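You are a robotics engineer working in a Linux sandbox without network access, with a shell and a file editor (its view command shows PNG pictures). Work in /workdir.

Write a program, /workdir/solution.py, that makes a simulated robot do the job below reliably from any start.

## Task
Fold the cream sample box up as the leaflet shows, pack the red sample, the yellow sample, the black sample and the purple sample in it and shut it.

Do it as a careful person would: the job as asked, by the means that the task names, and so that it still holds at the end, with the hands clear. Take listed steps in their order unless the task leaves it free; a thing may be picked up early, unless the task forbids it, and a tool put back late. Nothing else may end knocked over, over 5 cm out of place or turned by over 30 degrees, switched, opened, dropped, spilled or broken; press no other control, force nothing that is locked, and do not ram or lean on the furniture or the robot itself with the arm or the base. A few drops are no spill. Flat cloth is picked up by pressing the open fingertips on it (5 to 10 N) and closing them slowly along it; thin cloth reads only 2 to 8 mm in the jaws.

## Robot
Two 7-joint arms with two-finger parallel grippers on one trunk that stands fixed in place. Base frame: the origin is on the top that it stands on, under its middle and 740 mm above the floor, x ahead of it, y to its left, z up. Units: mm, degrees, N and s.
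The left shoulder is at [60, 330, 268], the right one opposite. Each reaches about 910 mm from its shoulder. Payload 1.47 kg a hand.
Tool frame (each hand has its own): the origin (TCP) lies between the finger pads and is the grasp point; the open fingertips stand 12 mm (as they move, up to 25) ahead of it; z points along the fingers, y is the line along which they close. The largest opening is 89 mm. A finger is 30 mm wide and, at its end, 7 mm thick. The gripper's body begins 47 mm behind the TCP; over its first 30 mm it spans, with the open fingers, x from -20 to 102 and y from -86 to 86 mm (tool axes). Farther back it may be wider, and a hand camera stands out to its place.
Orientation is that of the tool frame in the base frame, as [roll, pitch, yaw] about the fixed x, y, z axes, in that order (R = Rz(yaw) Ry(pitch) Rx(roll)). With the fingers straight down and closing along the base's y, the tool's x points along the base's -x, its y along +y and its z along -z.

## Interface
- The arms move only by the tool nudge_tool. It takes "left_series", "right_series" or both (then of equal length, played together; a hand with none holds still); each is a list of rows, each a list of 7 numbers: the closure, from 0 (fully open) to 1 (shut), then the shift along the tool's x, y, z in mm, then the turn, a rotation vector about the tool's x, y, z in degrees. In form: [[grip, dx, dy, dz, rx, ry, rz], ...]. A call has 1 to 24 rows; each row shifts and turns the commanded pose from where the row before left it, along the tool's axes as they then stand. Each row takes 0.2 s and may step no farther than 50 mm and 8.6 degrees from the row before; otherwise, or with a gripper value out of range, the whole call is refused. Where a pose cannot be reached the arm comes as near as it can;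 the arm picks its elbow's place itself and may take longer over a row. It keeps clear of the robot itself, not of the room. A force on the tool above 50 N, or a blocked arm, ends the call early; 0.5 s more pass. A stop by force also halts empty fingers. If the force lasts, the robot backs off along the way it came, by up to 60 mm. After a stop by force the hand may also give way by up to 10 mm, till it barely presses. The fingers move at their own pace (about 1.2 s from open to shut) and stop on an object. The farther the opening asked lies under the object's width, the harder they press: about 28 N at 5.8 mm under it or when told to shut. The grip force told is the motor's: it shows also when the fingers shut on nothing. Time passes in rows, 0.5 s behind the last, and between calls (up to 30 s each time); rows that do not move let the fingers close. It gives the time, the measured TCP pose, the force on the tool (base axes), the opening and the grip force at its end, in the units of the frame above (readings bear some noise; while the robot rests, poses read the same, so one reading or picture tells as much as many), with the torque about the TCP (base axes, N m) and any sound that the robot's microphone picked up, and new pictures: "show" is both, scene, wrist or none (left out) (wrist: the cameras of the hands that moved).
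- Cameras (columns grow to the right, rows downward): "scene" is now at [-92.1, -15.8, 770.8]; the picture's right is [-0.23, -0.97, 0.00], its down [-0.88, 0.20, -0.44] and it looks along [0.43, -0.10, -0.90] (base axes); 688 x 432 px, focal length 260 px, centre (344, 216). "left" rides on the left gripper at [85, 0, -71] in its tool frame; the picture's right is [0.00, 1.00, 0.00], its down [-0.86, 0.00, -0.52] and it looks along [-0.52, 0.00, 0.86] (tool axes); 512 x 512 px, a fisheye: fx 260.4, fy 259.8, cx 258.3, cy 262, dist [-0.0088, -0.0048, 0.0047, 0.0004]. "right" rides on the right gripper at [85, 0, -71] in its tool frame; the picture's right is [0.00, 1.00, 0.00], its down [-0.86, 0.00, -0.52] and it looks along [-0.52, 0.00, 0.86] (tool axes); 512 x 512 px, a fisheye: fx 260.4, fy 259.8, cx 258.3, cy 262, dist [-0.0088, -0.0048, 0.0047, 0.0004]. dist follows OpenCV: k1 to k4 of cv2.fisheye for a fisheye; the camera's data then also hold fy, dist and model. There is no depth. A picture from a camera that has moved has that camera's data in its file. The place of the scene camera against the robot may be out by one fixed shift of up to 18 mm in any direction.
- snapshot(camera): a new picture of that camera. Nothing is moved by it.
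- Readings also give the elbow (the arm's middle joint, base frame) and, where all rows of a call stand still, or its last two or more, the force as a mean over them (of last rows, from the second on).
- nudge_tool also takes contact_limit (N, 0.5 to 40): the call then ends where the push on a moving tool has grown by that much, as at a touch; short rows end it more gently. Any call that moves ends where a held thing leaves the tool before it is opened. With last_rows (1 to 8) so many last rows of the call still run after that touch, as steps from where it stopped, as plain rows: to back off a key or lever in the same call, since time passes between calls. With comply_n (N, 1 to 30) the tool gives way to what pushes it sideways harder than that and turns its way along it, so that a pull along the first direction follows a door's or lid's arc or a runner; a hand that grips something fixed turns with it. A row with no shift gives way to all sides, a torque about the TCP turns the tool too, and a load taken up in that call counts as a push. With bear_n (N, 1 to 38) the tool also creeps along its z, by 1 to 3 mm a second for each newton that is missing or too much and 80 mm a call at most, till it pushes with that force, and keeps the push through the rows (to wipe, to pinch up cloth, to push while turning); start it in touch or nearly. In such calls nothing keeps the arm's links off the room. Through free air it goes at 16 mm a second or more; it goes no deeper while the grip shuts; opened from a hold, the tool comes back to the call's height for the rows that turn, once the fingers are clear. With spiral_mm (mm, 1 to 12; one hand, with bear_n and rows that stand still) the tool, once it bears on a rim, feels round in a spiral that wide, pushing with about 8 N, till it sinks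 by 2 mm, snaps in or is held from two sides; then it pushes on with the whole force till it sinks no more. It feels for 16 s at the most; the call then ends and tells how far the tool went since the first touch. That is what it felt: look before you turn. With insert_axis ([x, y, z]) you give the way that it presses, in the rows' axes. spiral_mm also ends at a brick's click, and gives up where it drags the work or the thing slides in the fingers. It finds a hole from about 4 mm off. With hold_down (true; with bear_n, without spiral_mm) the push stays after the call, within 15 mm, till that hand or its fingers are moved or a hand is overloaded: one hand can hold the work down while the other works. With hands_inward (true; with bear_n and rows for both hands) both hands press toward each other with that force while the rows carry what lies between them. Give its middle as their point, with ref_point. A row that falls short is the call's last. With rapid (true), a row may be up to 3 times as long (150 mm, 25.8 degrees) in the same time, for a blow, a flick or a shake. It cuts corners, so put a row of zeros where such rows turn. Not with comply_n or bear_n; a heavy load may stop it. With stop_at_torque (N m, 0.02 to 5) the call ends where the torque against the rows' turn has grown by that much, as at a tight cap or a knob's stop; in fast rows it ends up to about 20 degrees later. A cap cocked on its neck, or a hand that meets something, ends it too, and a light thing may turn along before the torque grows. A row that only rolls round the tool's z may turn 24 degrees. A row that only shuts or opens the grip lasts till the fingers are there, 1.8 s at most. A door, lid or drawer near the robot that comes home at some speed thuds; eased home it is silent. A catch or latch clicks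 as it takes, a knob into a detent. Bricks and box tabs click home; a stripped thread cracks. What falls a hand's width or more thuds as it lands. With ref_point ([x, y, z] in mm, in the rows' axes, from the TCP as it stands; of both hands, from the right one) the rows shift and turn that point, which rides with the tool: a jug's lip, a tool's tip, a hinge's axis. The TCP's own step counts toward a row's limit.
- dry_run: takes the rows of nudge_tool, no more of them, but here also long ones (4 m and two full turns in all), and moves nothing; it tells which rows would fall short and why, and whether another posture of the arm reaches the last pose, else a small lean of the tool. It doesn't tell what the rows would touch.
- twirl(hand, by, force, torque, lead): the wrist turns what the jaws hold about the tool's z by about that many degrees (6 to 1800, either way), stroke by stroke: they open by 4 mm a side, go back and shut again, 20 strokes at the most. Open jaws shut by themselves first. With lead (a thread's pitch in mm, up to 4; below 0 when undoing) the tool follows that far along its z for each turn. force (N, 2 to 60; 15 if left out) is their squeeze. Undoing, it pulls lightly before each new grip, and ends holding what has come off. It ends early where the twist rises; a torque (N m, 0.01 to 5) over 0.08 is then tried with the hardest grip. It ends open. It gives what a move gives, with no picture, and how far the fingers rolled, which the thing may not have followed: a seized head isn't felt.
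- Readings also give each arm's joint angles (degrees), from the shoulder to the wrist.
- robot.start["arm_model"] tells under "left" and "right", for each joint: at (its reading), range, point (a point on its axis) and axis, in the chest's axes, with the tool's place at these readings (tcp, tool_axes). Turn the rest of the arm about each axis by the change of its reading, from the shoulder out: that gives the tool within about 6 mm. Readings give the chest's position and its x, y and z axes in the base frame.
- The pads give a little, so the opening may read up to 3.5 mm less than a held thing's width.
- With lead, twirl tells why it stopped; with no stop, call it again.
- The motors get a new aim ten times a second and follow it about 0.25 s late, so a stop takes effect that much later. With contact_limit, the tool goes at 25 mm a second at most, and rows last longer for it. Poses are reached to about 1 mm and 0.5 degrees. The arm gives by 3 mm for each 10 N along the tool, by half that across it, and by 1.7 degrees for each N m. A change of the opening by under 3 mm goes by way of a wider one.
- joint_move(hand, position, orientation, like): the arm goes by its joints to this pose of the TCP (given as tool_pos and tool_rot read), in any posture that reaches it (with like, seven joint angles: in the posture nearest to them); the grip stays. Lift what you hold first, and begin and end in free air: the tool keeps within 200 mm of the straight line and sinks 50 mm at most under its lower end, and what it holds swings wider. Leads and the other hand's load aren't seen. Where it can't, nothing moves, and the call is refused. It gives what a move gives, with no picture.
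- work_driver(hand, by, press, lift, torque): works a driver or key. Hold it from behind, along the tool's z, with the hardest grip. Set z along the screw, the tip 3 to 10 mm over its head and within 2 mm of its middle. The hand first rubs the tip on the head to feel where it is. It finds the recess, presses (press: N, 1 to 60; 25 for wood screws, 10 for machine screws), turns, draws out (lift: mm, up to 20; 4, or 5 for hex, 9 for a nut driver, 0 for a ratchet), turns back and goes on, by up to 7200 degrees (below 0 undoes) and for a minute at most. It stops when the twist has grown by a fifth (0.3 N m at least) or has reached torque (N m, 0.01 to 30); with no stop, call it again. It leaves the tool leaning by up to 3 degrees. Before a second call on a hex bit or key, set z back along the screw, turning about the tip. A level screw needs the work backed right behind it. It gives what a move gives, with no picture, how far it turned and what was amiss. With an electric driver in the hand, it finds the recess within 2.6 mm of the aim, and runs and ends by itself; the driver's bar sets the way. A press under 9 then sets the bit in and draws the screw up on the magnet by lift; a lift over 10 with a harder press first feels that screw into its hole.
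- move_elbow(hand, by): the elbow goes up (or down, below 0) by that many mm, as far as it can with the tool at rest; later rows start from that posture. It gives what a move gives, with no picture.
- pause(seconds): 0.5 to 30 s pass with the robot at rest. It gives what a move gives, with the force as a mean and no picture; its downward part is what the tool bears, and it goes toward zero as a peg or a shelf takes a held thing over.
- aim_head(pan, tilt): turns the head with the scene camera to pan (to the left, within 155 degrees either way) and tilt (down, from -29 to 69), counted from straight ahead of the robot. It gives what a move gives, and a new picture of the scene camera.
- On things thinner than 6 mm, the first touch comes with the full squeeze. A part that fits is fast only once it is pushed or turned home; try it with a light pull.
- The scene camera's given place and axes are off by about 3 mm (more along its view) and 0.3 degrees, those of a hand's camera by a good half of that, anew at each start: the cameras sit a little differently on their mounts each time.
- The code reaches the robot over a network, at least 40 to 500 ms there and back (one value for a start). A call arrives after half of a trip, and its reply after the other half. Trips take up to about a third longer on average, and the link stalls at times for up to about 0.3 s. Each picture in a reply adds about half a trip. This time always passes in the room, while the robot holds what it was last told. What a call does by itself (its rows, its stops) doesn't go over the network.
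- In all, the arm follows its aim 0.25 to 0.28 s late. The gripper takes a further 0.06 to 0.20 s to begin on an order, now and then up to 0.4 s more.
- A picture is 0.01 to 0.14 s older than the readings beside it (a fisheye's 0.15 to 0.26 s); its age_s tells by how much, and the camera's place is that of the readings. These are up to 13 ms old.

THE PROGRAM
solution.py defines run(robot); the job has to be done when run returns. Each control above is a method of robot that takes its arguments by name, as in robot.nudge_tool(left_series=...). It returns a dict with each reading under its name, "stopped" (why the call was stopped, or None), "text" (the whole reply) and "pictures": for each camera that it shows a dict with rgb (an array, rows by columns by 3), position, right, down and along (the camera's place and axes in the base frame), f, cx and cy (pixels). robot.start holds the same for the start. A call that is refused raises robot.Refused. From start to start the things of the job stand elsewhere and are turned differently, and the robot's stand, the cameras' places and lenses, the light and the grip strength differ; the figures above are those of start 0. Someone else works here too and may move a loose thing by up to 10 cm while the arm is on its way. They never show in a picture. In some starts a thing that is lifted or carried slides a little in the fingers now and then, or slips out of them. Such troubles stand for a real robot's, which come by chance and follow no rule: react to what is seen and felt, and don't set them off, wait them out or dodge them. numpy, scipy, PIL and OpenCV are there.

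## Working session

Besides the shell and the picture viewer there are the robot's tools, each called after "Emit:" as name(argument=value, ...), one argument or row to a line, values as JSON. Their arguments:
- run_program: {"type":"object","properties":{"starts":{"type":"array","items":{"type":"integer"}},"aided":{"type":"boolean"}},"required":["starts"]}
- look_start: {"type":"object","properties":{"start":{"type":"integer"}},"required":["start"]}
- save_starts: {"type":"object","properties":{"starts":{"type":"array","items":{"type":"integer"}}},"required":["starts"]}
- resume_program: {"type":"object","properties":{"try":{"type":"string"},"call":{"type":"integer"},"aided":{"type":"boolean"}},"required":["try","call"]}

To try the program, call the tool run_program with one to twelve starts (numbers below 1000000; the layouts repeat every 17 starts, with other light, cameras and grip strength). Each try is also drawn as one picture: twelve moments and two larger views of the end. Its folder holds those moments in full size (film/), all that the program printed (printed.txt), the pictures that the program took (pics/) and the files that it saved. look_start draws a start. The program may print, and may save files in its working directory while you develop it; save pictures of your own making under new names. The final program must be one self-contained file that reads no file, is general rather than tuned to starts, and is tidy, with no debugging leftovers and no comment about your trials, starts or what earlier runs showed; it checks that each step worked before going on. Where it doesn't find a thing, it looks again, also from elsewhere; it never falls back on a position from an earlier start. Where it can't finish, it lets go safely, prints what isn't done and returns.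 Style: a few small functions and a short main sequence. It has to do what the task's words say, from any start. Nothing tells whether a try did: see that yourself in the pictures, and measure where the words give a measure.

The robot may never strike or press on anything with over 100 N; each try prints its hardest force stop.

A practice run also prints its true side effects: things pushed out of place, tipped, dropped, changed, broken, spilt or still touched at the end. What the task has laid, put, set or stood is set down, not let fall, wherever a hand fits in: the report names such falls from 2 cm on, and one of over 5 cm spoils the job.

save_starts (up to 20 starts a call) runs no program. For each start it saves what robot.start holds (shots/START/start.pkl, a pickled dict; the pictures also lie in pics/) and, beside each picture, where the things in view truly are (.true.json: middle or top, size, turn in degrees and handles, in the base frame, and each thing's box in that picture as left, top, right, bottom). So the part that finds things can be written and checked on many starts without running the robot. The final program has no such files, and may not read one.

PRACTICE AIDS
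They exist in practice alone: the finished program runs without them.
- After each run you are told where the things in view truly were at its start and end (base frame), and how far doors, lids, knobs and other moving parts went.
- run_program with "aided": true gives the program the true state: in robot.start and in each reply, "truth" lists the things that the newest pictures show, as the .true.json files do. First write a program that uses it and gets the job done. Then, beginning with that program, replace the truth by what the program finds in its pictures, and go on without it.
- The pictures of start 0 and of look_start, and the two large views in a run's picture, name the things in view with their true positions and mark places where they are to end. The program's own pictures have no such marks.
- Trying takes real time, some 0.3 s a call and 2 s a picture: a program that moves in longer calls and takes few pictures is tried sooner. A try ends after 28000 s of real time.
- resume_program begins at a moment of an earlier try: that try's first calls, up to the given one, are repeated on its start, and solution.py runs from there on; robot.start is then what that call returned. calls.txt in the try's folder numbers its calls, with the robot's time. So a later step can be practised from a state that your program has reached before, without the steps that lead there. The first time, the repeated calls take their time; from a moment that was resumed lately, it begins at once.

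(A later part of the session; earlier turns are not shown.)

Emit:
run_program(
  starts=[1,2,4,6,8,9,11,14,15,16],
  aided=true,
)

```text
start 1: the program ran to its end; ended at 804 s after 503 calls; force stops 0; side effects: none; picture: runs/084_start1/film.png
truly, at the start (base frame, mm): cream sample box middle [193.0, -150.0, 2.0], turned 78.0 degrees; red sample middle [210.0, 216.0, 18.0], turned -148.0 degrees; cream sample box inside top [191.0, -150.0, 3.0], turned 78.0 degrees; yellow sample middle [145.0, 175.0, 18.0], turned -148.0 degrees; black sample middle [250.0, 151.0, 18.0], turned -148.0 degrees; purple sample middle [186.0, 111.0, 18.0], turned -148.0 degrees; cream sample box inner wall middle [330.0, -180.0, 2.0], turned to 0.0 degrees (shut 90.0, open 0.0); cream sample box wall top middle [305.0, -175.0, 2.0], turned to -0.0 degrees (shut 90.0, open 0.0); cream sample box right front ear middle [306.0, -63.0, 2.0], turned to -0.0 degrees (shut 90.0, open 0.0); cream sample box front wall middle [280.0, -169.0, 2.0], turned to -0.0 degrees (shut 90.0, open 0.0); cream sample box left front ear middle [259.0, -276.0, 2.0], turned to -0.0 degrees (shut 90.0, open 0.0); cream sample box right side middle [216.0, -43.0, 2.0], turned to 0.0 degrees (shut 90.0, open 0.0); sample board middle [198.0, 163.0, 4.0], turned -148.0 degrees; cream sample box left side middle [169.0, -257.0, 2.0], turned to 0.0 degrees (shut 90.0, open 0.0); cream sample box right back ear middle [130.0, -25.0, 2.0], turned to 0.0 degrees (shut 90.0, open 0.0); cream sample box back wall middle [106.0, -131.0, 2.0], turned to -0.0 degrees (shut 90.0, open 0.0)
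truly, at the end (base frame, mm): cream sample box inside top [315.0, -31.0, 3.0], turned -175.0 degrees; cream sample box back wall middle [320.0, -97.0, 24.0], turned to 87.5 degrees (shut 90.0, open 0.0); cream sample box lid middle [315.0, -37.0, 43.0], turned to 95.5 degrees (shut 90.0, open 0.0); cream sample box wall top middle [310.0, 34.0, 47.0], turned to 78.0 degrees (shut 90.0, open 0.0); cream sample box left side middle [400.0, -23.0, 24.0], turned to 91.5 degrees (shut 90.0, open 0.0); cream sample box front wall middle [309.0, 37.0, 24.0], turned to 89.5 degrees (shut 90.0, open 0.0); sample board middle [194.0, 163.0, 4.0], turned -151.0 degrees; cream sample box inner wall middle [310.0, 30.0, 26.0], turned to 100.9 degrees (shut 90.0, open 0.0)
truly, parts that move: cream sample box inner wall turns from 90 (shut) to 0 (open) degrees: 0 at the start, 0 to 120.9 on the way, 100.9 at the end; cream sample box wall top turns from 90 (shut) to 0 (open) degrees: -0 at the start, -0 to 80 on the way, 78 at the end; cream sample box right front ear turns from 90 (shut) to 0 (open) degrees: -0 at the start, -45.5 to 154.9 on the way, 89.6 at the end; cream sample box front wall turns from 90 (shut) to 0 (open) degrees: -0 at the start, -0.2 to 90.7 on the way, 89.5 at the end; cream sample box left front ear turns from 90 (shut) to 0 (open) degrees: -0 at the start, -54.2 to 154.4 on the way, 89.6 at the end; cream sample box right side turns from 90 (shut) to 0 (open) degrees: 0 at the start, 0 to 150.9 on the way, 89.7 at the end; cream sample box left side turns from 90 (shut) to 0 (open) degrees: 0 at the start, -0.1 to 153.3 on the way, 91.5 at the end; cream sample box right back ear turns from 90 (shut) to 0 (open) degrees: 0 at the start, -45.4 to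 162.5 on the way, 90.4 at the end
t=804.0 real=1319 Lbe=91 Lfe=90 Ls=92 Lw=92 Rbe=90 bw=88 fw=90 l=96 wt=78

start 2: the program did not end by itself; ended at 15777 s after 13148 calls; force stops 0; side effects: sample box is still touched; picture: runs/084_start2/film.png
truly, at the start (base frame, mm): cream sample box middle [168.0, 163.0, 2.0], turned 64.0 degrees; red sample middle [2.0, 597.0, 18.0], turned -79.0 degrees; cream sample box inside top [166.0, 163.0, 3.0], turned 64.0 degrees; yellow sample middle [17.0, 522.0, 18.0], turned -79.0 degrees; black sample middle [76.0, 612.0, 18.0], turned -79.0 degrees; purple sample middle [91.0, 537.0, 18.0], turned -79.0 degrees; cream sample box inner wall middle [294.0, 101.0, 2.0], turned to -0.0 degrees (shut 90.0, open 0.0); cream sample box wall top middle [271.0, 112.0, 2.0], turned to -0.0 degrees (shut 90.0, open 0.0); cream sample box front wall middle [248.0, 124.0, 2.0], turned to -0.0 degrees (shut 90.0, open 0.0); cream sample box right front ear middle [298.0, 221.0, 2.0], turned to -0.0 degrees (shut 90.0, open 0.0); cream sample box left front ear middle [203.0, 24.0, 2.0], turned to -0.0 degrees (shut 90.0, open 0.0); cream sample box right side middle [215.0, 261.0, 2.0], turned to 0.0 degrees (shut 90.0, open 0.0); cream sample box left side middle [120.0, 64.0, 2.0], turned to 0.0 degrees (shut 90.0, open 0.0); cream sample box right back ear middle [135.0, 299.0, 2.0], turned to 0.0 degrees (shut 90.0, open 0.0)
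truly, at the end (base frame, mm): cream sample box middle [116.0, 47.0, 2.0], turned 57.0 degrees; red sample middle [2.0, 597.0, 18.0], turned -79.0 degrees; cream sample box inside top [115.0, 48.0, 3.0], turned 57.0 degrees; cream sample box left side middle [57.0, -45.0, 2.0], turned to 0.1 degrees (shut 90.0, open 0.0); cream sample box right side middle [175.0, 139.0, 2.0], turned to 0.4 degrees (shut 90.0, open 0.0); cream sample box back wall middle [41.0, 95.0, 2.0], turned to 0.1 degrees (shut 90.0, open 0.0); cream sample box left front ear middle [135.0, -94.0, 2.0], turned to -0.0 degrees (shut 90.0, open 0.0); cream sample box front wall middle [192.0, -1.0, 2.0], turned to 0.1 degrees (shut 90.0, open 0.0); cream sample box right back ear middle [101.0, 187.0, 2.0], turned to 0.3 degrees (shut 90.0, open 0.0); cream sample box right front ear middle [253.0, 89.0, 2.0], turned to -0.0 degrees (shut 90.0, open 0.0); cream sample box wall top middle [213.0, -15.0, 2.0], turned to -0.1 degrees (shut 90.0, open 0.0); cream sample box inner wall middle [235.0, -29.0, 2.0], turned to -0.1 degrees (shut 90.0, open 0.0); cream sample box lid middle [-29.0, 141.0, 2.0], turned to -0.1 degrees (shut 90.0, open 0.0); cream sample box right lid wing middle [22.0, 225.0, 2.0], turned to 0.0 degrees (shut 90.0, open 0.0); cream sample box left lid wing middle [-85.0, 59.0, 2.0], turned to -0.0 degrees (shut 90.0, open 0.0); cream sample box lid flap middle [-96.0, 184.0, 2.0], turned to 0.0 degrees (shut 90.0, open 0.0)
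truly, parts that move: cream sample box inner wall turns from 90 (shut) to 0 (open) degrees: -0 at the start, -0.1 to -0 on the way, -0.1 at the end; cream sample box wall top turns from 90 (shut) to 0 (open) degrees: -0 at the start, -0.1 to -0 on the way, -0.1 at the end; cream sample box front wall turns from 90 (shut) to 0 (open) degrees: -0 at the start, -0 to 0.1 on the way, 0.1 at the end; cream sample box right front ear turns from 90 (shut) to 0 (open) degrees: -0 at the start, -0 to -0 on the way, -0 at the end; cream sample box left front ear turns from 90 (shut) to 0 (open) degrees: -0 at the start, -0 to -0 on the way, -0 at the end; cream sample box right side turns from 90 (shut) to 0 (open) degrees: 0 at the start, 0 to 0.4 on the way, 0.4 at the end; cream sample box left side turns from 90 (shut) to 0 (open) degrees: 0 at the start, 0 to 0.2 on the way, 0.1 at the end; cream sample box right back ear turns from 90 (shut) to 0 (open) degrees: 0 at the start, 0 to 0.3 on the way, 0.3 at the end

start 4: the program ran to its end; ended at 834 s after 452 calls; force stops 0; side effects: none; picture: runs/084_start4/film.png
truly, at the start (base frame, mm): cream sample box middle [273.0, -27.0, 2.0], turned 79.0 degrees; red sample middle [479.0, 189.0, 18.0], turned 60.0 degrees; cream sample box inside top [271.0, -27.0, 3.0], turned 79.0 degrees; yellow sample middle [518.0, 254.0, 18.0], turned 60.0 degrees; black sample middle [414.0, 227.0, 18.0], turned 60.0 degrees; purple sample middle [452.0, 293.0, 18.0], turned 60.0 degrees; cream sample box inner wall middle [411.0, -55.0, 2.0], turned to -0.0 degrees (shut 90.0, open 0.0); cream sample box right front ear middle [384.0, 62.0, 2.0], turned to -0.0 degrees (shut 90.0, open 0.0); cream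 sample box wall top middle [386.0, -50.0, 2.0], turned to -0.0 degrees (shut 90.0, open 0.0); cream sample box front wall middle [360.0, -44.0, 2.0], turned to -0.0 degrees (shut 90.0, open 0.0); cream sample box right side middle [294.0, 80.0, 2.0], turned to 0.0 degrees (shut 90.0, open 0.0); cream sample box left front ear middle [341.0, -152.0, 2.0], turned to -0.0 degrees (shut 90.0, open 0.0); sample board middle [466.0, 241.0, 4.0], turned 60.0 degrees; cream sample box left side middle [251.0, -134.0, 2.0], turned to 0.0 degrees (shut 90.0, open 0.0); cream sample box right back ear middle [207.0, 97.0, 2.0], turned to 0.0 degrees (shut 90.0, open 0.0); cream sample box back wall middle [185.0, -10.0, 2.0], turned to -0.0 degrees (shut 90.0, open 0.0)
truly, at the end (base frame, mm): cream sample box inside top [317.0, 73.0, 3.0], turned 176.0 degrees; sample board middle [467.0, 241.0, 4.0], turned 59.0 degrees; cream sample box wall top middle [322.0, 138.0, 47.0], turned to 90.7 degrees (shut 90.0, open 0.0); cream sample box front wall middle [322.0, 142.0, 24.0], turned to 89.4 degrees (shut 90.0, open 0.0); cream sample box inner wall middle [322.0, 135.0, 24.0], turned to 88.4 degrees (shut 90.0, open 0.0); cream sample box lid flap middle [321.0, 130.0, 22.0], turned to 84.0 degrees (shut 90.0, open 0.0); cream sample box left side middle [403.0, 69.0, 24.0], turned to 91.5 degrees (shut 90.0, open 0.0); cream sample box lid middle [317.0, 68.0, 43.0], turned to 95.6 degrees (shut 90.0, open 0.0); folded blue work t-shirt middle [690.0, 532.0, 29.0], turned 46.0 degrees; folded blue work t-shirt middle [674.0, 541.0, 9.0], turned 44.0 degrees
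truly, parts that move: cream sample box inner wall turns from 90 (shut) to 0 (open) degrees: -0 at the start, -0 to 107.6 on the way, 88.4 at the end; cream sample box right front ear turns from 90 (shut) to 0 (open) degrees: -0 at the start, -50.6 to 154.4 on the way, 89.6 at the end; cream sample box wall top turns from 90 (shut) to 0 (open) degrees: -0 at the start, -0 to 95.6 on the way, 90.7 at the end; cream sample box front wall turns from 90 (shut) to 0 (open) degrees: -0 at the start, -0.1 to 89.9 on the way, 89.4 at the end; cream sample box right side turns from 90 (shut) to 0 (open) degrees: 0 at the start, 0 to 152.2 on the way, 91.1 at the end; cream sample box left front ear turns from 90 (shut) to 0 (open) degrees: -0 at the start, -51.9 to 154.1 on the way, 89.6 at the end; cream sample box left side turns from 90 (shut) to 0 (open) degrees: 0 at the start, 0 to 152.6 on the way, 91.5 at the end; cream sample box right back ear turns from 90 (shut) to 0 (open) degrees: 0 at the start, -50.6 to 160.7 on the way, 90.4 at the end
t=834.3 real=1304 Lfe=90 Ls=92 Lw=92 Rfe=90 f=84 fw=89 iw=88 l=96 wt=91

start 6: the program ran to its end; ended at 637 s after 407 calls; force stops 3, the hardest at 78 N; side effects: none; picture: runs/084_start6/film.png
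truly, at the start (base frame, mm): cream sample box middle [293.0, -36.0, 2.0], turned 120.0 degrees; red sample middle [417.0, 221.0, 18.0], turned -2.0 degrees; cream sample box inside top [292.0, -36.0, 3.0], turned 120.0 degrees; yellow sample middle [493.0, 218.0, 18.0], turned -2.0 degrees; black sample middle [420.0, 296.0, 18.0], turned -2.0 degrees; purple sample middle [496.0, 293.0, 18.0], turned -2.0 degrees; cream sample box inner wall middle [415.0, 35.0, 2.0], turned to 0.0 degrees (shut 90.0, open 0.0); cream sample box left front ear middle [427.0, -83.0, 2.0], turned to -0.0 degrees (shut 90.0, open 0.0); cream sample box wall top middle [393.0, 23.0, 2.0], turned to -0.0 degrees (shut 90.0, open 0.0); folded blue work t-shirt middle [690.0, 532.0, 29.0], turned 46.0 degrees; cream sample box front wall middle [370.0, 10.0, 2.0], turned to -0.0 degrees (shut 90.0, open 0.0); sample board middle [457.0, 257.0, 4.0], turned -2.0 degrees; folded blue work t-shirt middle [674.0, 541.0, 9.0], turned 44.0 degrees; cream sample box left side middle [348.0, -130.0, 2.0], turned to -0.0 degrees (shut 90.0, open 0.0); cream sample box right front ear middle [317.0, 105.0, 2.0], turned to -0.0 degrees (shut 90.0, open 0.0); cream sample box right side middle [238.0, 59.0, 2.0], turned to 0.0 degrees (shut 90.0, open 0.0)
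truly, at the end (base frame, mm): cream sample box middle [291.0, 113.0, 2.0], turned -127.0 degrees; red sample middle [443.0, 245.0, 18.0], turned -13.0 degrees; cream sample box inside top [292.0, 112.0, 3.0], turned -127.0 degrees; yellow sample middle [500.0, 222.0, 18.0], turned 1.0 degrees; black sample middle [424.0, 297.0, 18.0], turned 1.0 degrees; purple sample middle [500.0, 298.0, 18.0], turned 1.0 degrees; cream sample box left lid wing middle [448.0, 96.0, 88.0], turned to 91.5 degrees (shut 90.0, open 0.0); cream sample box left side middle [343.0, 181.0, 24.0], turned to 91.6 degrees (shut 90.0, open 0.0); cream sample box left back ear middle [377.0, 123.0, 23.0], turned to 91.8 degrees (shut 90.0, open 0.0); cream sample box lid flap middle [439.0, 0.0, 133.0], turned to 60.2 degrees (shut 90.0, open 0.0); sample board middle [462.0, 260.0, 4.0], turned 1.0 degrees; cream sample box lid middle [407.0, 25.0, 74.0], turned to -0.7 degrees (shut 90.0, open 0.0); cream sample box wall top middle [240.0, 151.0, 47.0], turned to 87.3 degrees (shut 90.0, open 0.0); cream sample box back wall middle [357.0, 62.0, 17.0], turned to 43.1 degrees (shut 90.0, open 0.0); cream sample box inner wall middle [243.0, 149.0, 25.0], turned to 91.7 degrees (shut 90.0, open 0.0); cream sample box front wall middle [238.0, 153.0, 24.0], turned to 89.4 degrees (shut 90.0, open 0.0)
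truly, parts that move: cream sample box inner wall turns from 90 (shut) to 0 (open) degrees: 0 at the start, 0 to 107.4 on the way, 91.7 at the end; cream sample box left front ear turns from 90 (shut) to 0 (open) degrees: -0 at the start, -61.3 to 156.9 on the way, 89.6 at the end; cream sample box wall top turns from 90 (shut) to 0 (open) degrees: -0 at the start, -0 to 97.5 on the way, 87.3 at the end; cream sample box front wall turns from 90 (shut) to 0 (open) degrees: -0 at the start, -0.1 to 89.8 on the way, 89.4 at the end; cream sample box left side turns from 90 (shut) to 0 (open) degrees: -0 at the start, -0 to 155.4 on the way, 91.6 at the end; cream sample box right front ear turns from 90 (shut) to 0 (open) degrees: -0 at the start, -50.7 to 157.1 on the way, 89.6 at the end; cream sample box right side turns from 90 (shut) to 0 (open) degrees: 0 at the start, 0 to 152.3 on the way, 91.4 at the end; cream sample box left back ear turns from 90 (shut) to 0 (open) degrees: 0 at the start, -61.2 to 159.6 on the way, 91.8 at the end
t=636.5 real=988 Lbe=92 Lfe=90 Ls=92 Lw=92 bw=43 f=60 iw=92 wt=87

start 8: the program ran to its end; ended at 777 s after 466 calls; force stops 0; side effects: none; picture: runs/084_start8/film.png
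truly, at the start (base frame, mm): cream sample box middle [171.0, -131.0, 2.0], turned 140.0 degrees; red sample middle [297.0, 239.0, 18.0], turned 145.0 degrees; cream sample box inside top [170.0, -133.0, 3.0], turned 140.0 degrees; yellow sample middle [235.0, 282.0, 18.0], turned 145.0 degrees; black sample middle [254.0, 177.0, 18.0], turned 145.0 degrees; purple sample middle [191.0, 220.0, 18.0], turned 145.0 degrees; cream sample box left front ear middle [314.0, -132.0, 2.0], turned to -0.0 degrees (shut 90.0, open 0.0); cream sample box inner wall middle [262.0, -24.0, 2.0], turned to 0.0 degrees (shut 90.0, open 0.0); cream sample box wall top middle [245.0, -43.0, 2.0], turned to -0.0 degrees (shut 90.0, open 0.0); sample board middle [244.0, 230.0, 4.0], turned 145.0 degrees; cream sample box front wall middle [229.0, -63.0, 2.0], turned to -0.0 degrees (shut 90.0, open 0.0); cream sample box left side middle [254.0, -202.0, 2.0], turned to 0.0 degrees (shut 90.0, open 0.0); cream sample box right front ear middle [147.0, 9.0, 2.0], turned to -0.0 degrees (shut 90.0, open 0.0); cream sample box left back ear middle [197.0, -269.0, 2.0], turned to 0.0 degrees (shut 90.0, open 0.0); cream sample box right side middle [88.0, -61.0, 2.0], turned to 0.0 degrees (shut 90.0, open 0.0); cream sample box back wall middle [113.0, -200.0, 2.0], turned to -0.0 degrees (shut 90.0, open 0.0)
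truly, at the end (base frame, mm): cream sample box middle [221.0, 39.0, 2.0], turned -179.0 degrees; red sample middle [259.0, 18.0, 13.0], turned 145.0 degrees; cream sample box inside top [221.0, 38.0, 3.0], turned -179.0 degrees; yellow sample middle [187.0, 10.0, 13.0], turned -65.0 degrees; black sample middle [257.0, 63.0, 13.0], turned -65.0 degrees; purple sample middle [192.0, 221.0, 18.0], turned 145.0 degrees; cream sample box wall top middle [220.0, 103.0, 47.0], turned to 84.1 degrees (shut 90.0, open 0.0); cream sample box inner wall middle [220.0, 99.0, 25.0], turned to 94.9 degrees (shut 90.0, open 0.0); cream sample box right side middle [135.0, 38.0, 24.0], turned to 91.2 degrees (shut 90.0, open 0.0); cream sample box right lid wing middle [142.0, -99.0, 87.0], turned to 91.8 degrees (shut 90.0, open 0.0); cream sample box front wall middle [220.0, 106.0, 24.0], turned to 89.4 degrees (shut 90.0, open 0.0); cream sample box right back ear middle [162.0, -24.0, 23.0], turned to 91.9 degrees (shut 90.0, open 0.0); cream sample box lid flap middle [224.0, -149.0, 132.0], turned to 58.4 degrees (shut 90.0, open 0.0); cream sample box lid middle [224.0, -106.0, 73.0], turned to 0.0 degrees (shut 90.0, open 0.0); cream sample box back wall middle [223.0, -44.0, 17.0], turned to 42.0 degrees (shut 90.0, open 0.0); cream sample box left side middle [307.0, 41.0, 24.0], turned to 91.3 degrees (shut 90.0, open 0.0)
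truly, parts that move: cream sample box left front ear turns from 90 (shut) to 0 (open) degrees: -0 at the start, -50 to 154.5 on the way, 89.6 at the end; cream sample box inner wall turns from 90 (shut) to 0 (open) degrees: 0 at the start, 0 to 122.5 on the way, 94.9 at the end; cream sample box wall top turns from 90 (shut) to 0 (open) degrees: -0 at the start, -0 to 86.2 on the way, 84.1 at the end; cream sample box front wall turns from 90 (shut) to 0 (open) degrees: -0 at the start, -0.2 to 90.7 on the way, 89.4 at the end; cream sample box left side turns from 90 (shut) to 0 (open) degrees: 0 at the start, 0 to 152.2 on the way, 91.3 at the end; cream sample box right front ear turns from 90 (shut) to 0 (open) degrees: -0 at the start, -48 to 156.2 on the way, 89.6 at the end; cream sample box left back ear turns from 90 (shut) to 0 (open) degrees: 0 at the start, -50 to 160.1 on the way, 91.8 at the end; cream sample box right side turns from 90 (shut) to 0 (open) degrees: 0 at the start, 0 to 151.6 on the way, 91.2 at the end
t=775.5 real=1248 Lfe=90 Rbe=92 Rfe=90 Rs=91 Rw=92 f=58 fw=89 iw=95 wt=84

start 9: the program ran to its end; ended at 90 s after 43 calls; force stops 0; side effects: none; picture: runs/084_start9/film.png
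truly, at the start (base frame, mm): cream sample box middle [164.0, -156.0, 2.0], turned 51.0 degrees; red sample middle [372.0, 64.0, 18.0], turned 170.0 degrees; cream sample box inside top [162.0, -155.0, 3.0], turned 51.0 degrees; yellow sample middle [297.0, 77.0, 18.0], turned 170.0 degrees; black sample middle [359.0, -11.0, 18.0], turned 170.0 degrees; purple sample middle [284.0, 2.0, 18.0], turned 170.0 degrees; sample board middle [328.0, 33.0, 4.0], turned 170.0 degrees; cream sample box inner wall middle [273.0, -245.0, 2.0], turned to -0.0 degrees (shut 90.0, open 0.0); cream sample box right front ear middle [304.0, -130.0, 2.0], turned to -0.0 degrees (shut 90.0, open 0.0); cream sample box wall top middle [253.0, -229.0, 2.0], turned to -0.0 degrees (shut 90.0, open 0.0); cream sample box front wall middle [233.0, -213.0, 2.0], turned to -0.0 degrees (shut 90.0, open 0.0); cream sample box right side middle [233.0, -72.0, 2.0], turned to 0.0 degrees (shut 90.0, open 0.0); cream sample box left front ear middle [166.0, -299.0, 2.0], turned to -0.0 degrees (shut 90.0, open 0.0); cream sample box right back ear middle [164.0, -16.0, 2.0], turned to 0.0 degrees (shut 90.0, open 0.0); folded blue work t-shirt middle [548.0, 391.0, 29.0], turned 46.0 degrees; folded blue work t-shirt middle [533.0, 399.0, 9.0], turned 44.0 degrees
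truly, at the end (base frame, mm): cream sample box middle [98.0, -130.0, 2.0], turned 50.0 degrees; red sample middle [372.0, 64.0, 18.0], turned 170.0 degrees; cream sample box inside top [97.0, -129.0, 3.0], turned 50.0 degrees; yellow sample middle [297.0, 77.0, 18.0], turned 170.0 degrees; black sample middle [359.0, -11.0, 18.0], turned 170.0 degrees; purple sample middle [284.0, 2.0, 18.0], turned 170.0 degrees; cream sample box back wall middle [30.0, -73.0, 2.0], turned to -0.0 degrees (shut 90.0, open 0.0); cream sample box left side middle [28.0, -214.0, 2.0], turned to 0.1 degrees (shut 90.0, open 0.0); cream sample box front wall middle [167.0, -187.0, 2.0], turned to 0.0 degrees (shut 90.0, open 0.0); cream sample box right side middle [168.0, -46.0, 2.0], turned to 0.1 degrees (shut 90.0, open 0.0); cream sample box left back ear middle [-40.0, -156.0, 2.0], turned to 0.2 degrees (shut 90.0, open 0.0); cream sample box wall top middle [186.0, -204.0, 2.0], turned to 0.0 degrees (shut 90.0, open 0.0); cream sample box right back ear middle [100.0, 10.0, 2.0], turned to 0.1 degrees (shut 90.0, open 0.0); cream sample box left front ear middle [98.0, -273.0, 2.0], turned to -0.0 degrees (shut 90.0, open 0.0); cream sample box lid middle [-35.0, -19.0, 2.0], turned to -0.0 degrees (shut 90.0, open 0.0); cream sample box inner wall middle [206.0, -221.0, 2.0], turned to -0.0 degrees (shut 90.0, open 0.0)
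truly, parts that move: cream sample box inner wall turns from 90 (shut) to 0 (open) degrees: -0 at the start, -0 to -0 on the way, -0 at the end; cream sample box right front ear turns from 90 (shut) to 0 (open) degrees: -0 at the start, -0 to -0 on the way, -0 at the end; cream sample box wall top turns from 90 (shut) to 0 (open) degrees: -0 at the start, -0 to -0 on the way, 0 at the end; cream sample box front wall turns from 90 (shut) to 0 (open) degrees: -0 at the start, -0 to -0 on the way, 0 at the end; cream sample box right side turns from 90 (shut) to 0 (open) degrees: 0 at the start, 0 to 0.1 on the way, 0.1 at the end; cream sample box left front ear turns from 90 (shut) to 0 (open) degrees: -0 at the start, -0 to -0 on the way, -0 at the end; cream sample box right back ear turns from 90 (shut) to 0 (open) degrees: 0 at the start, 0 to 0.1 on the way, 0.1 at the end; cream sample box left side turns from 90 (shut) to 0 (open) degrees: 0 at the start, 0 to 0.1 on the way, 0.1 at the end
t=88.9 real=162

start 11: the program ran to its end; ended at 835 s after 474 calls; force stops 0; side effects: none; picture: runs/084_start11/film.png
truly, at the start (base frame, mm): cream sample box middle [167.0, -56.0, 2.0], turned 100.0 degrees; red sample middle [168.0, 281.0, 18.0], turned -90.0 degrees; cream sample box inside top [166.0, -56.0, 3.0], turned 100.0 degrees; yellow sample middle [167.0, 205.0, 18.0], turned -90.0 degrees; black sample middle [244.0, 280.0, 18.0], turned -90.0 degrees; purple sample middle [243.0, 204.0, 18.0], turned -90.0 degrees; cream sample box inner wall middle [306.0, -31.0, 2.0], turned to 0.0 degrees (shut 90.0, open 0.0); cream sample box wall top middle [281.0, -35.0, 2.0], turned to -0.0 degrees (shut 90.0, open 0.0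); cream sample box right front ear middle [238.0, 68.0, 2.0], turned to -0.0 degrees (shut 90.0, open 0.0); cream sample box front wall middle [255.0, -40.0, 2.0], turned to -0.0 degrees (shut 90.0, open 0.0); cream sample box left front ear middle [277.0, -147.0, 2.0], turned to -0.0 degrees (shut 90.0, open 0.0); cream sample box right side middle [148.0, 51.0, 2.0], turned to 0.0 degrees (shut 90.0, open 0.0); sample board middle [206.0, 243.0, 4.0], turned -90.0 degrees; folded blue work t-shirt middle [161.0, 614.0, 29.0], turned 91.0 degrees; folded blue work t-shirt middle [144.0, 609.0, 9.0], turned 89.0 degrees; cream sample box left side middle [187.0, -163.0, 2.0], turned to 0.0 degrees (shut 90.0, open 0.0)
truly, at the end (base frame, mm): cream sample box inside top [319.0, -32.0, 3.0], turned 2.0 degrees; cream sample box wall top middle [322.0, -98.0, 47.0], turned to 84.4 degrees (shut 90.0, open 0.0); cream sample box front wall middle [322.0, -101.0, 24.0], turned to 89.4 degrees (shut 90.0, open 0.0); cream sample box inner wall middle [322.0, -94.0, 25.0], turned to 94.6 degrees (shut 90.0, open 0.0); sample board middle [206.0, 249.0, 4.0], turned -90.0 degrees; cream sample box right side middle [406.0, -31.0, 24.0], turned to 89.6 degrees (shut 90.0, open 0.0); cream sample box right lid wing middle [401.0, -26.0, 26.0], turned to 91.6 degrees (shut 90.0, open 0.0); cream sample box lid middle [319.0, -28.0, 43.0], turned to 95.0 degrees (shut 90.0, open 0.0); cream sample box back wall middle [317.0, 33.0, 24.0], turned to 88.0 degrees (shut 90.0, open 0.0)
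truly, parts that move: cream sample box inner wall turns from 90 (shut) to 0 (open) degrees: 0 at the start, 0 to 122.6 on the way, 94.6 at the end; cream sample box wall top turns from 90 (shut) to 0 (open) degrees: -0 at the start, -0 to 86.5 on the way, 84.4 at the end; cream sample box right front ear turns from 90 (shut) to 0 (open) degrees: -0 at the start, -52.2 to 154.5 on the way, 89.6 at the end; cream sample box front wall turns from 90 (shut) to 0 (open) degrees: -0 at the start, -0.2 to 90.6 on the way, 89.4 at the end; cream sample box left front ear turns from 90 (shut) to 0 (open) degrees: -0 at the start, -55.3 to 157.4 on the way, 89.6 at the end; cream sample box right side turns from 90 (shut) to 0 (open) degrees: 0 at the start, 0 to 152.7 on the way, 89.6 at the end; cream sample box left side turns from 90 (shut) to 0 (open) degrees: 0 at the start, 0 to 153.6 on the way, 91.5 at the end; cream sample box back wall turns from 90 (shut) to 0 (open) degrees: -0 at the start, -0.4 to 90.7 on the way, 88 at the end
t=835.4 real=1413 Lfe=90 Rbe=89 Rfe=90 Rs=90 f=85 fw=89 iw=95 l=95 wt=84

start 14: the program ran to its end; ended at 959 s after 495 calls; force stops 2, the hardest at 54 N; side effects: none; picture: runs/084_start14/film.png
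truly, at the start (base frame, mm): cream sample box middle [264.0, -173.0, 2.0], turned 168.0 degrees; red sample middle [188.0, 255.0, 18.0], turned -61.0 degrees; cream sample box inside top [264.0, -174.0, 3.0], turned 168.0 degrees; yellow sample middle [225.0, 189.0, 18.0], turned -61.0 degrees; black sample middle [255.0, 292.0, 18.0], turned -61.0 degrees; purple sample middle [292.0, 226.0, 18.0], turned -61.0 degrees; cream sample box left front ear middle [391.0, -106.0, 2.0], turned to -0.0 degrees (shut 90.0, open 0.0); cream sample box inner wall middle [294.0, -35.0, 2.0], turned to 0.0 degrees (shut 90.0, open 0.0); cream sample box wall top middle [289.0, -60.0, 2.0], turned to -0.0 degrees (shut 90.0, open 0.0); cream sample box front wall middle [283.0, -85.0, 2.0], turned to -0.0 degrees (shut 90.0, open 0.0); cream sample box left side middle [371.0, -196.0, 2.0], turned to 0.0 degrees (shut 90.0, open 0.0); sample board middle [240.0, 240.0, 4.0], turned -61.0 degrees; cream sample box right front ear middle [177.0, -60.0, 2.0], turned to -0.0 degrees (shut 90.0, open 0.0); cream sample box left back ear middle [352.0, -282.0, 2.0], turned to 0.0 degrees (shut 90.0, open 0.0); folded blue work t-shirt middle [161.0, 614.0, 29.0], turned 91.0 degrees; folded blue work t-shirt middle [144.0, 609.0, 9.0], turned 89.0 degrees
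truly, at the end (base frame, mm): cream sample box inside top [335.0, -102.0, 3.0], turned 0.0 degrees; cream sample box wall top middle [335.0, -168.0, 47.0], turned to 79.1 degrees (shut 90.0, open 0.0); cream sample box front wall middle [335.0, -171.0, 24.0], turned to 89.5 degrees (shut 90.0, open 0.0); cream sample box inner wall middle [335.0, -164.0, 26.0], turned to 99.8 degrees (shut 90.0, open 0.0); cream sample box right side middle [422.0, -104.0, 24.0], turned to 89.8 degrees (shut 90.0, open 0.0); cream sample box right lid wing middle [416.0, -99.0, 26.0], turned to 92.8 degrees (shut 90.0, open 0.0); cream sample box lid middle [335.0, -97.0, 43.0], turned to 95.4 degrees (shut 90.0, open 0.0); sample board middle [240.0, 227.0, 4.0], turned -62.0 degrees; cream sample box left side middle [249.0, -104.0, 24.0], turned to 91.3 degrees (shut 90.0, open 0.0); cream sample box back wall middle [335.0, -36.0, 24.0], turned to 87.6 degrees (shut 90.0, open 0.0)
truly, parts that move: cream sample box left front ear turns from 90 (shut) to 0 (open) degrees: -0 at the start, -55.1 to 155 on the way, 89.6 at the end; cream sample box inner wall turns from 90 (shut) to 0 (open) degrees: 0 at the start, 0 to 134.2 on the way, 99.8 at the end; cream sample box wall top turns from 90 (shut) to 0 (open) degrees: -0 at the start, -0 to 82.2 on the way, 79.1 at the end; cream sample box front wall turns from 90 (shut) to 0 (open) degrees: -0 at the start, -0.2 to 90.7 on the way, 89.5 at the end; cream sample box left side turns from 90 (shut) to 0 (open) degrees: 0 at the start, 0 to 153.6 on the way, 91.3 at the end; cream sample box right front ear turns from 90 (shut) to 0 (open) degrees: -0 at the start, -55.7 to 153.5 on the way, 89.6 at the end; cream sample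 box left back ear turns from 90 (shut) to 0 (open) degrees: 0 at the start, -55.1 to 163.4 on the way, 91.5 at the end; cream sample box left lid wing turns from 90 (shut) to 0 (open) degrees: 0 at the start, 0 to 156.6 on the way, 89.3 at the end
t=959.1 real=1536 Lfe=90 Rfe=90 Rs=90 Rw=93 f=84 fw=90 iw=100 l=95 wt=79

start 15: the program ran to its end; ended at 524 s after 319 calls; force stops 0; side effects: none; picture: runs/084_start15/film.png
truly, at the start (base frame, mm): cream sample box middle [231.0, 16.0, 2.0], turned 109.0 degrees; red sample middle [536.0, 342.0, 18.0], turned -120.0 degrees; cream sample box inside top [230.0, 15.0, 3.0], turned 109.0 degrees; yellow sample middle [498.0, 276.0, 18.0], turned -120.0 degrees; black sample middle [602.0, 304.0, 18.0], turned -120.0 degrees; purple sample middle [564.0, 238.0, 18.0], turned -120.0 degrees; cream sample box left front ear middle [353.0, -58.0, 2.0], turned to -0.0 degrees (shut 90.0, open 0.0); cream sample box inner wall middle [364.0, 61.0, 2.0], turned to 0.0 degrees (shut 90.0, open 0.0); cream sample box wall top middle [340.0, 53.0, 2.0], turned to -0.0 degrees (shut 90.0, open 0.0); cream sample box front wall middle [316.0, 45.0, 2.0], turned to -0.0 degrees (shut 90.0, open 0.0); sample board middle [550.0, 290.0, 4.0], turned -120.0 degrees; cream sample box left side middle [266.0, -88.0, 2.0], turned to 0.0 degrees (shut 90.0, open 0.0); cream sample box right front ear middle [283.0, 149.0, 2.0], turned to -0.0 degrees (shut 90.0, open 0.0); blue work t-shirt middle [453.0, 866.0, 48.0], its own corners (two of the hem, then the upper outer ends) [[525.0, 805.0, 8.0], [432.0, 860.0, 6.0], [601.0, 901.0, 16.0], [460.0, 775.0, 5.0]], the middle of its top edge [398.0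, 967.0, 8.0], 12% lying open; cream sample box left back ear middle [183.0, -116.0, 2.0], turned to 0.0 degrees (shut 90.0, open 0.0)
truly, at the end (base frame, mm): cream sample box middle [309.0, -10.0, 2.0], turned 99.0 degrees; red sample middle [536.0, 342.0, 18.0], turned -120.0 degrees; cream sample box inside top [307.0, -11.0, 3.0], turned 99.0 degrees; yellow sample middle [498.0, 276.0, 18.0], turned -120.0 degrees; purple sample middle [564.0, 238.0, 18.0], turned -120.0 degrees; cream sample box wall top middle [371.0, -1.0, 46.0], turned to 93.2 degrees (shut 90.0, open 0.0); cream sample box right side middle [295.0, 75.0, 24.0], turned to 89.9 degrees (shut 90.0, open 0.0); cream sample box front wall middle [375.0, 0.0, 24.0], turned to 89.4 degrees (shut 90.0, open 0.0); cream sample box inner wall middle [368.0, -1.0, 24.0], turned to 85.9 degrees (shut 90.0, open 0.0); cream sample box left side middle [322.0, -96.0, 24.0], turned to 90.0 degrees (shut 90.0, open 0.0); cream sample box right back ear middle [208.0, 73.0, 24.0], turned to -25.3 degrees (shut 90.0, open 0.0); cream sample box left back ear middle [239.0, -121.0, 24.0], turned to -29.1 degrees (shut 90.0, open 0.0); cream sample box back wall middle [220.0, -24.0, 2.0], turned to -0.0 degrees (shut 90.0, open 0.0); cream sample box right lid wing middle [119.0, 60.0, 2.0], turned to 0.1 degrees (shut 90.0, open 0.0); cream sample box left lid wing middle [150.0, -135.0, 2.0], turned to -0.0 degrees (shut 90.0, open 0.0); cream sample box lid middle [137.0, -37.0, 2.0], turned to 0.0 degrees (shut 90.0, open 0.0)
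truly, parts that move: cream sample box left front ear turns from 90 (shut) to 0 (open) degrees: -0 at the start, -59.3 to 155.3 on the way, 89.6 at the end; cream sample box inner wall turns from 90 (shut) to 0 (open) degrees: 0 at the start, 0 to 100.9 on the way, 85.9 at the end; cream sample box wall top turns from 90 (shut) to 0 (open) degrees: -0 at the start, -0 to 98.2 on the way, 93.2 at the end; cream sample box front wall turns from 90 (shut) to 0 (open) degrees: -0 at the start, -0.1 to 90.5 on the way, 89.4 at the end; cream sample box left side turns from 90 (shut) to 0 (open) degrees: 0 at the start, 0 to 154.8 on the way, 90 at the end; cream sample box right front ear turns from 90 (shut) to 0 (open) degrees: -0 at the start, -53 to 155.6 on the way, 89.6 at the end; cream sample box left back ear turns from 90 (shut) to 0 (open) degrees: 0 at the start, -59.2 to 0.1 on the way, -29.1 at the end; cream sample box right side turns from 90 (shut) to 0 (open) degrees: 0 at the start, 0 to 152.9 on the way, 89.9 at the end
t=523.3 real=752 Lbe=-29 Lfe=90 Ls=90 Rbe=-25 Rfe=90 Rs=90 fw=89 iw=86 wt=93

start 16: the program ran to its end; ended at 968 s after 487 calls; force stops 1, the hardest at 52 N; side effects: none; picture: runs/084_start16/film.png
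truly, at the start (base frame, mm): cream sample box middle [222.0, -104.0, 2.0], turned 103.0 degrees; red sample middle [231.0, 287.0, 18.0], turned -111.0 degrees; cream sample box inside top [220.0, -104.0, 3.0], turned 103.0 degrees; yellow sample middle [204.0, 216.0, 18.0], turned -111.0 degrees; black sample middle [302.0, 260.0, 18.0], turned -111.0 degrees; purple sample middle [275.0, 189.0, 18.0], turned -111.0 degrees; cream sample box inner wall middle [359.0, -73.0, 2.0], turned to 0.0 degrees (shut 90.0, open 0.0); cream sample box wall top middle [334.0, -78.0, 2.0], turned to -0.0 degrees (shut 90.0, open 0.0); cream sample box front wall middle [309.0, -84.0, 2.0], turned to -0.0 degrees (shut 90.0, open 0.0); cream sample box right front ear middle [287.0, 23.0, 2.0], turned to -0.0 degrees (shut 90.0, open 0.0); cream sample box left front ear middle [335.0, -190.0, 2.0], turned to -0.0 degrees (shut 90.0, open 0.0); cream sample box right side middle [198.0, 3.0, 2.0], turned to 0.0 degrees (shut 90.0, open 0.0); folded blue work t-shirt middle [162.0, 614.0, 29.0], turned 91.0 degrees; sample board middle [253.0, 238.0, 4.0], turned -111.0 degrees
truly, at the end (base frame, mm): cream sample box inside top [345.0, -134.0, 3.0], turned -2.0 degrees; cream sample box wall top middle [342.0, -199.0, 47.0], turned to 81.4 degrees (shut 90.0, open 0.0); cream sample box front wall middle [342.0, -203.0, 24.0], turned to 89.4 degrees (shut 90.0, open 0.0); cream sample box inner wall middle [343.0, -196.0, 25.0], turned to 97.6 degrees (shut 90.0, open 0.0); cream sample box lid flap middle [343.0, -191.0, 23.0], turned to 84.5 degrees (shut 90.0, open 0.0); cream sample box right side middle [431.0, -139.0, 24.0], turned to 91.3 degrees (shut 90.0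, open 0.0); cream sample box lid middle [345.0, -129.0, 44.0], turned to 95.1 degrees (shut 90.0, open 0.0); sample board middle [258.0, 244.0, 4.0], turned -109.0 degrees; cream sample box left side middle [258.0, -132.0, 24.0], turned to 89.8 degrees (shut 90.0, open 0.0); cream sample box back wall middle [348.0, -68.0, 24.0], turned to 87.5 degrees (shut 90.0, open 0.0)
truly, parts that move: cream sample box inner wall turns from 90 (shut) to 0 (open) degrees: 0 at the start, 0 to 123.8 on the way, 97.6 at the end; cream sample box wall top turns from 90 (shut) to 0 (open) degrees: -0 at the start, -1.9 to 83.5 on the way, 81.4 at the end; cream sample box front wall turns from 90 (shut) to 0 (open) degrees: -0 at the start, -0.2 to 90.6 on the way, 89.4 at the end; cream sample box right front ear turns from 90 (shut) to 0 (open) degrees: -0 at the start, -55.3 to 155.6 on the way, 89.6 at the end; cream sample box left front ear turns from 90 (shut) to 0 (open) degrees: -0 at the start, -50.3 to 154.7 on the way, 89.6 at the end; cream sample box right side turns from 90 (shut) to 0 (open) degrees: 0 at the start, 0 to 153.6 on the way, 91.3 at the end; cream sample box left side turns from 90 (shut) to 0 (open) degrees: 0 at the start, 0 to 152.4 on the way, 89.8 at the end; cream sample box back wall turns from 90 (shut) to 0 (open) degrees: -0 at the start, -0.6 to 90.7 on the way, 87.5 at the end
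t=967.9 real=1619 Lfe=90 Rfe=90 Rs=91 Rw=94 f=84 fw=89 iw=98 l=95 wt=81
```

```bash
cd /workdir; dev/br $(cd runs; ls -d 084_* | sort -V)
```

```text
== 084_start1
survey [193. -150. 78.] err [0.1 0. -0.4];slide r [358 -255 78] [-49 12 -3];slide l [324 -108 75] [-1 -26 -5];slide r [367 -254 70] [-4 29 -3];slide r [363 -269 67] [2 2 -2];#21 r-3 Ls=88/89;slide r [349 -115 85] [1 -1 0];#82 l29 Rs=88/87;#119 r65 Lfe=90/89;#138 l23 Rfe=90/89;slide l [302 -56 265] [-2 0 0];#156 r24 FW 89,87,93|90,78,100;#212 r48 Rbe=90/94;#232 l17 Lbe=90/92;slide l [167 -58 265] [4 0 -1];#250 r32 Rw=90/93;#288 l15 Lw=90/92;slide l [258 16 204] [0 0 -1];#314 r9 f=58/58;slide l [271 -1 214] [-1 -2 0];#351 r19 bw=42/-1;#384 r77 red sample;#403 r93 yellow sample;#421 r50 black sample;#439 r54 purple sample;slide r [316 -31 184] [-1 -1 0];#457 r24 bw=88/88 l=93/96 f=86/84;The box is folded, packed and shut.;t=804.0 real=1319 Lbe=91 Lfe=90 Ls=92 Lw=92 Rbe=90 bw=88 fw=90 l=96 wt=78;
== 084_start2

== 084_start4
survey [273. -27. 79.] err [-0.3 -0.2 0. ];#21 l32 Rs=88/89;slide l [287 18 99] [-2 0 0];#46 r30 Ls=88/89;#81 l32 Rfe=90/89;#99 r28 Lfe=90/90;#117 r17 FW 89,87,93|89,91,88;slide l [393 90 159] [-1 -1 0];#163 r45 Lbe=90/94;#195 l16 Rbe=90/93;#215 r9 f=58/59;#246 l7 Rw=90/93;slide l [297 116 229] [-1 1 -1];#271 l30 Lw=90/92;#309 r19 bw=42/-1;#329 r68 red sample;slide r [319 74 176] [0 -2 0];#349 l51 yellow sample;#378 l77 black sample;#397 l67 purple sample;#415 r19 bw=88/88 l=93/96 f=86/84;The box is folded, packed and shut.;t=834.3 real=1304 Lfe=90 Ls=92 Lw=92 Rfe=90 f=84 fw=89 iw=88 l=96 wt=91;
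== 084_start6
survey [293. -35. 120.] err [0.5 0.2 0.3];slide l [248 10 120] [7 -8 2];#21 r13 Ls=0/0 Lfe=0/0 Lbe=0/0;!row 3 (left hand): F 54 N;#42 r7 Ls=0/0 Lfe=0/0 Lbe=0/0;!row 2 (left hand): F 56 N;#55 r3 Ls=0/0 Lfe=0/0 Lbe=0/0;!row 3 (left hand): F 78 N;slide l [230 3 122] [4 -2 1];#66 r24 Ls=88/90;slide l [296 -16 93] [0 0 0];#100 l36 Rs=88/88;#142 r65 Lfe=90/91;#161 l45 Rfe=90/91;#179 r19 FW 89,87,93|89,87,92;slide l [373 101 163] [-1 -1 0];#226 r30 Lbe=90/92;#259 r17 Rbe=90/93;#281 r9 f=58/60;#307 l4 Rw=90/92;slide l [293 114 233] [-1 -1 0];#332 l24 Lw=90/92;#371 r18 bw=42/-1;#393 r62 red sample;!the sample is not between the fingers;t=636.5 real=988 Lbe=92 Lfe=90 Ls=92 Lw=92 bw=43 f=60 iw=92 wt=87;
== 084_start8
survey [171. -132. 140.] err [-0.2 0.3 -0.2];slide l [171 -42 140] [0 -16 1];slide l [186 -102 141] [-1 2 0];#21 r-4 Ls=88/88;slide r [261 -205 141] [1 0 0];#61 l9 Rs=88/88;#100 l5 Rfe=90/90;#120 r5 Lfe=90/89;slide l [271 -83 191] [0 1 0];#139 l3 FW 89,87,93|89,84,94;slide l [238 -94 171] [1 0 -1];#195 r23 Lbe=90/92;slide l [268 -94 101] [-2 0 0];#226 l24 Rbe=90/92;slide l [282 -169 31] [0 2 1];#256 l13 Rw=90/92;slide l [160 -183 -29] [1 -1 0];#292 l19 Lw=90/92;#328 l9 f=58/58;slide l [250 55 182] [1 -1 0];slide l [221 40 181] [1 0 0];#354 r-5 bw=42/-1;ERR [-1.9 -4.5 -0.1];#400 r74 red sample;#419 r41 yellow sample;#437 r41 black sample;#455 r69 purple sample;!it found no way there; nothing moved;#458 r68 purple sample;!it found no way there; nothing moved;#460 r68 purple sample;!it found no way there; nothing moved;#461 r68 purple sample;!it found no way there; nothing moved;t=775.5 real=1248 Lfe=90 Rbe=92 Rfe=90 Rs=91 Rw=92 f=58 fw=89 iw=95 wt=84;
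== 084_start9
survey [164. -156. 51.] err [0.3 -0.3 -0.3];slide r [89 -126 51] [72 -27 0];slide r [101 -123 51] [51 -24 0];slide r [92 -133 51] [7 2 -1];4 !the hands have no room for the right side;t=88.9 real=162 ;
== 084_start11
survey [167. -56. 100.] err [-0.2 0.2 0.2];slide l [332 -26 100] [-136 -32 0];slide l [331 -28 100] [-115 -32 0];slide l [336 -15 101] [-12 -6 3];#21 r26 Ls=88/89;#70 l7 Rs=88/89;#95 r79 Lfe=90/91;#114 l64 Rfe=90/89;slide l [321 -7 164] [0 -1 0];#132 l21 FW 89,87,93|89,85,94;#187 r71 Lbe=90/91;#206 r16 Rbe=90/93;slide l [137 -170 324] [1 0 -1];#227 r23 Rw=90/92;#265 l13 Lw=90/92;#291 l9 f=58/59;slide l [257 -36 283] [1 1 -1];#319 l26 bw=42/-1;#350 r69 red sample;#370 r31 yellow sample;#389 l99 black sample;#408 l127 purple sample;slide l [319 -35 363] [0 3 0];#426 l26 bw=88/88 l=93/95 f=86/85;The box is folded, packed and shut.;t=835.4 real=1413 Lfe=90 Rbe=89 Rfe=90 Rs=90 f=85 fw=89 iw=95 l=95 wt=84;
== 084_start14
survey [264. -172. 168.] err [0.2 -0.8 0.1];slide l [219 -37 168] [5 -34 2];#21 r11 Ls=88/89;slide l [316 -24 200] [0 0 0];#56 r22 Rs=88/90;#93 l44 ;!row 2 (right hand): F 53 N;#106 l47 Lfe=90/90;#121 r14 Rfe=90/89;#141 l15 FW 89,87,93|90,80,99;#190 r32 Lbe=90/96;slide l [357 -121 50] [-4 3 0];#209 l22 Rbe=90/94;#240 l22 Rw=0/0;!row 1 (right hand): F 54 N;#252 l27 Rw=90/93;#279 l7 f=58/60;slide l [353 -182 20] [0 1 0];#304 r22 Lw=90/93;slide l [293 -104 -70] [-3 1 0];#341 l25 bw=42/-1;#372 r30 red sample;#392 l62 yellow sample;#411 l130 black sample;#430 l76 purple sample;slide l [335 -105 0] [0 3 0];#448 l18 bw=88/88 l=93/95 f=86/84;The box is folded, packed and shut.;t=959.1 real=1536 Lfe=90 Rfe=90 Rs=90 Rw=93 f=84 fw=90 iw=100 l=95 wt=79;
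== 084_start15
survey [231. 16. 109.] err [-0. 0.2 -0.2];#21 r10 Ls=88/90;slide l [305 1 99] [0 0 0];#47 l23 Rs=88/89;#82 r52 Lfe=90/90;#101 l47 Rfe=90/90;#119 r26 FW 50,30,72|89,81,98;!row 1 (right hand): the held thing left the tool; the commanded pose is now the;#158 r27 FW 50,30,72|89,93,86;!the tabs have not clicked home;#212 r28 FW 50,30,72|89,93,86;!the tabs have not clicked home;#264 r30 FW 50,30,72|89,93,86;!the tabs have not clicked home;t=523.3 real=752 Lbe=-29 Lfe=90 Ls=90 Rbe=-25 Rfe=90 Rs=90 fw=89 iw=86 wt=93;
== 084_start16
survey [222. -103. 103.] err [1.2 0.1 -0.3];slide l [327 -43 103] [-9 -8 4];#21 r26 Ls=88/89;slide l [331 -51 97] [2 0 0];#56 l25 Rs=88/90;#93 r92 Lfe=90/90;#113 l55 Rfe=90/90;slide l [300 -37 256] [2 1 -1];#131 r29 FW 50,8,71|52,1,58;!row 13 (right hand): F 52 N;#179 r47 FW 89,87,93|89,82,97;#210 r49 Rbe=90/93;#229 l41 Lbe=90/95;slide l [148 -179 329] [0 -1 0];#248 l22 Lw=90/92;#284 r23 Rw=90/94;#309 l9 f=58/59;slide l [298 -136 298] [2 3 -1];#335 l25 bw=42/-1;#367 l60 red sample;#386 l47 yellow sample;#404 l104 black sample;#422 l55 purple sample;slide l [346 -134 358] [1 1 0];#441 l26 bw=88/88 l=93/95 f=86/84;The box is folded, packed and shut.;t=967.9 real=1619 Lfe=90 Rfe=90 Rs=91 Rw=94 f=84 fw=89 iw=98 l=95 wt=81;sed: can't read /workdir/runs/084_start2/brief.txt: No such file or directory
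```

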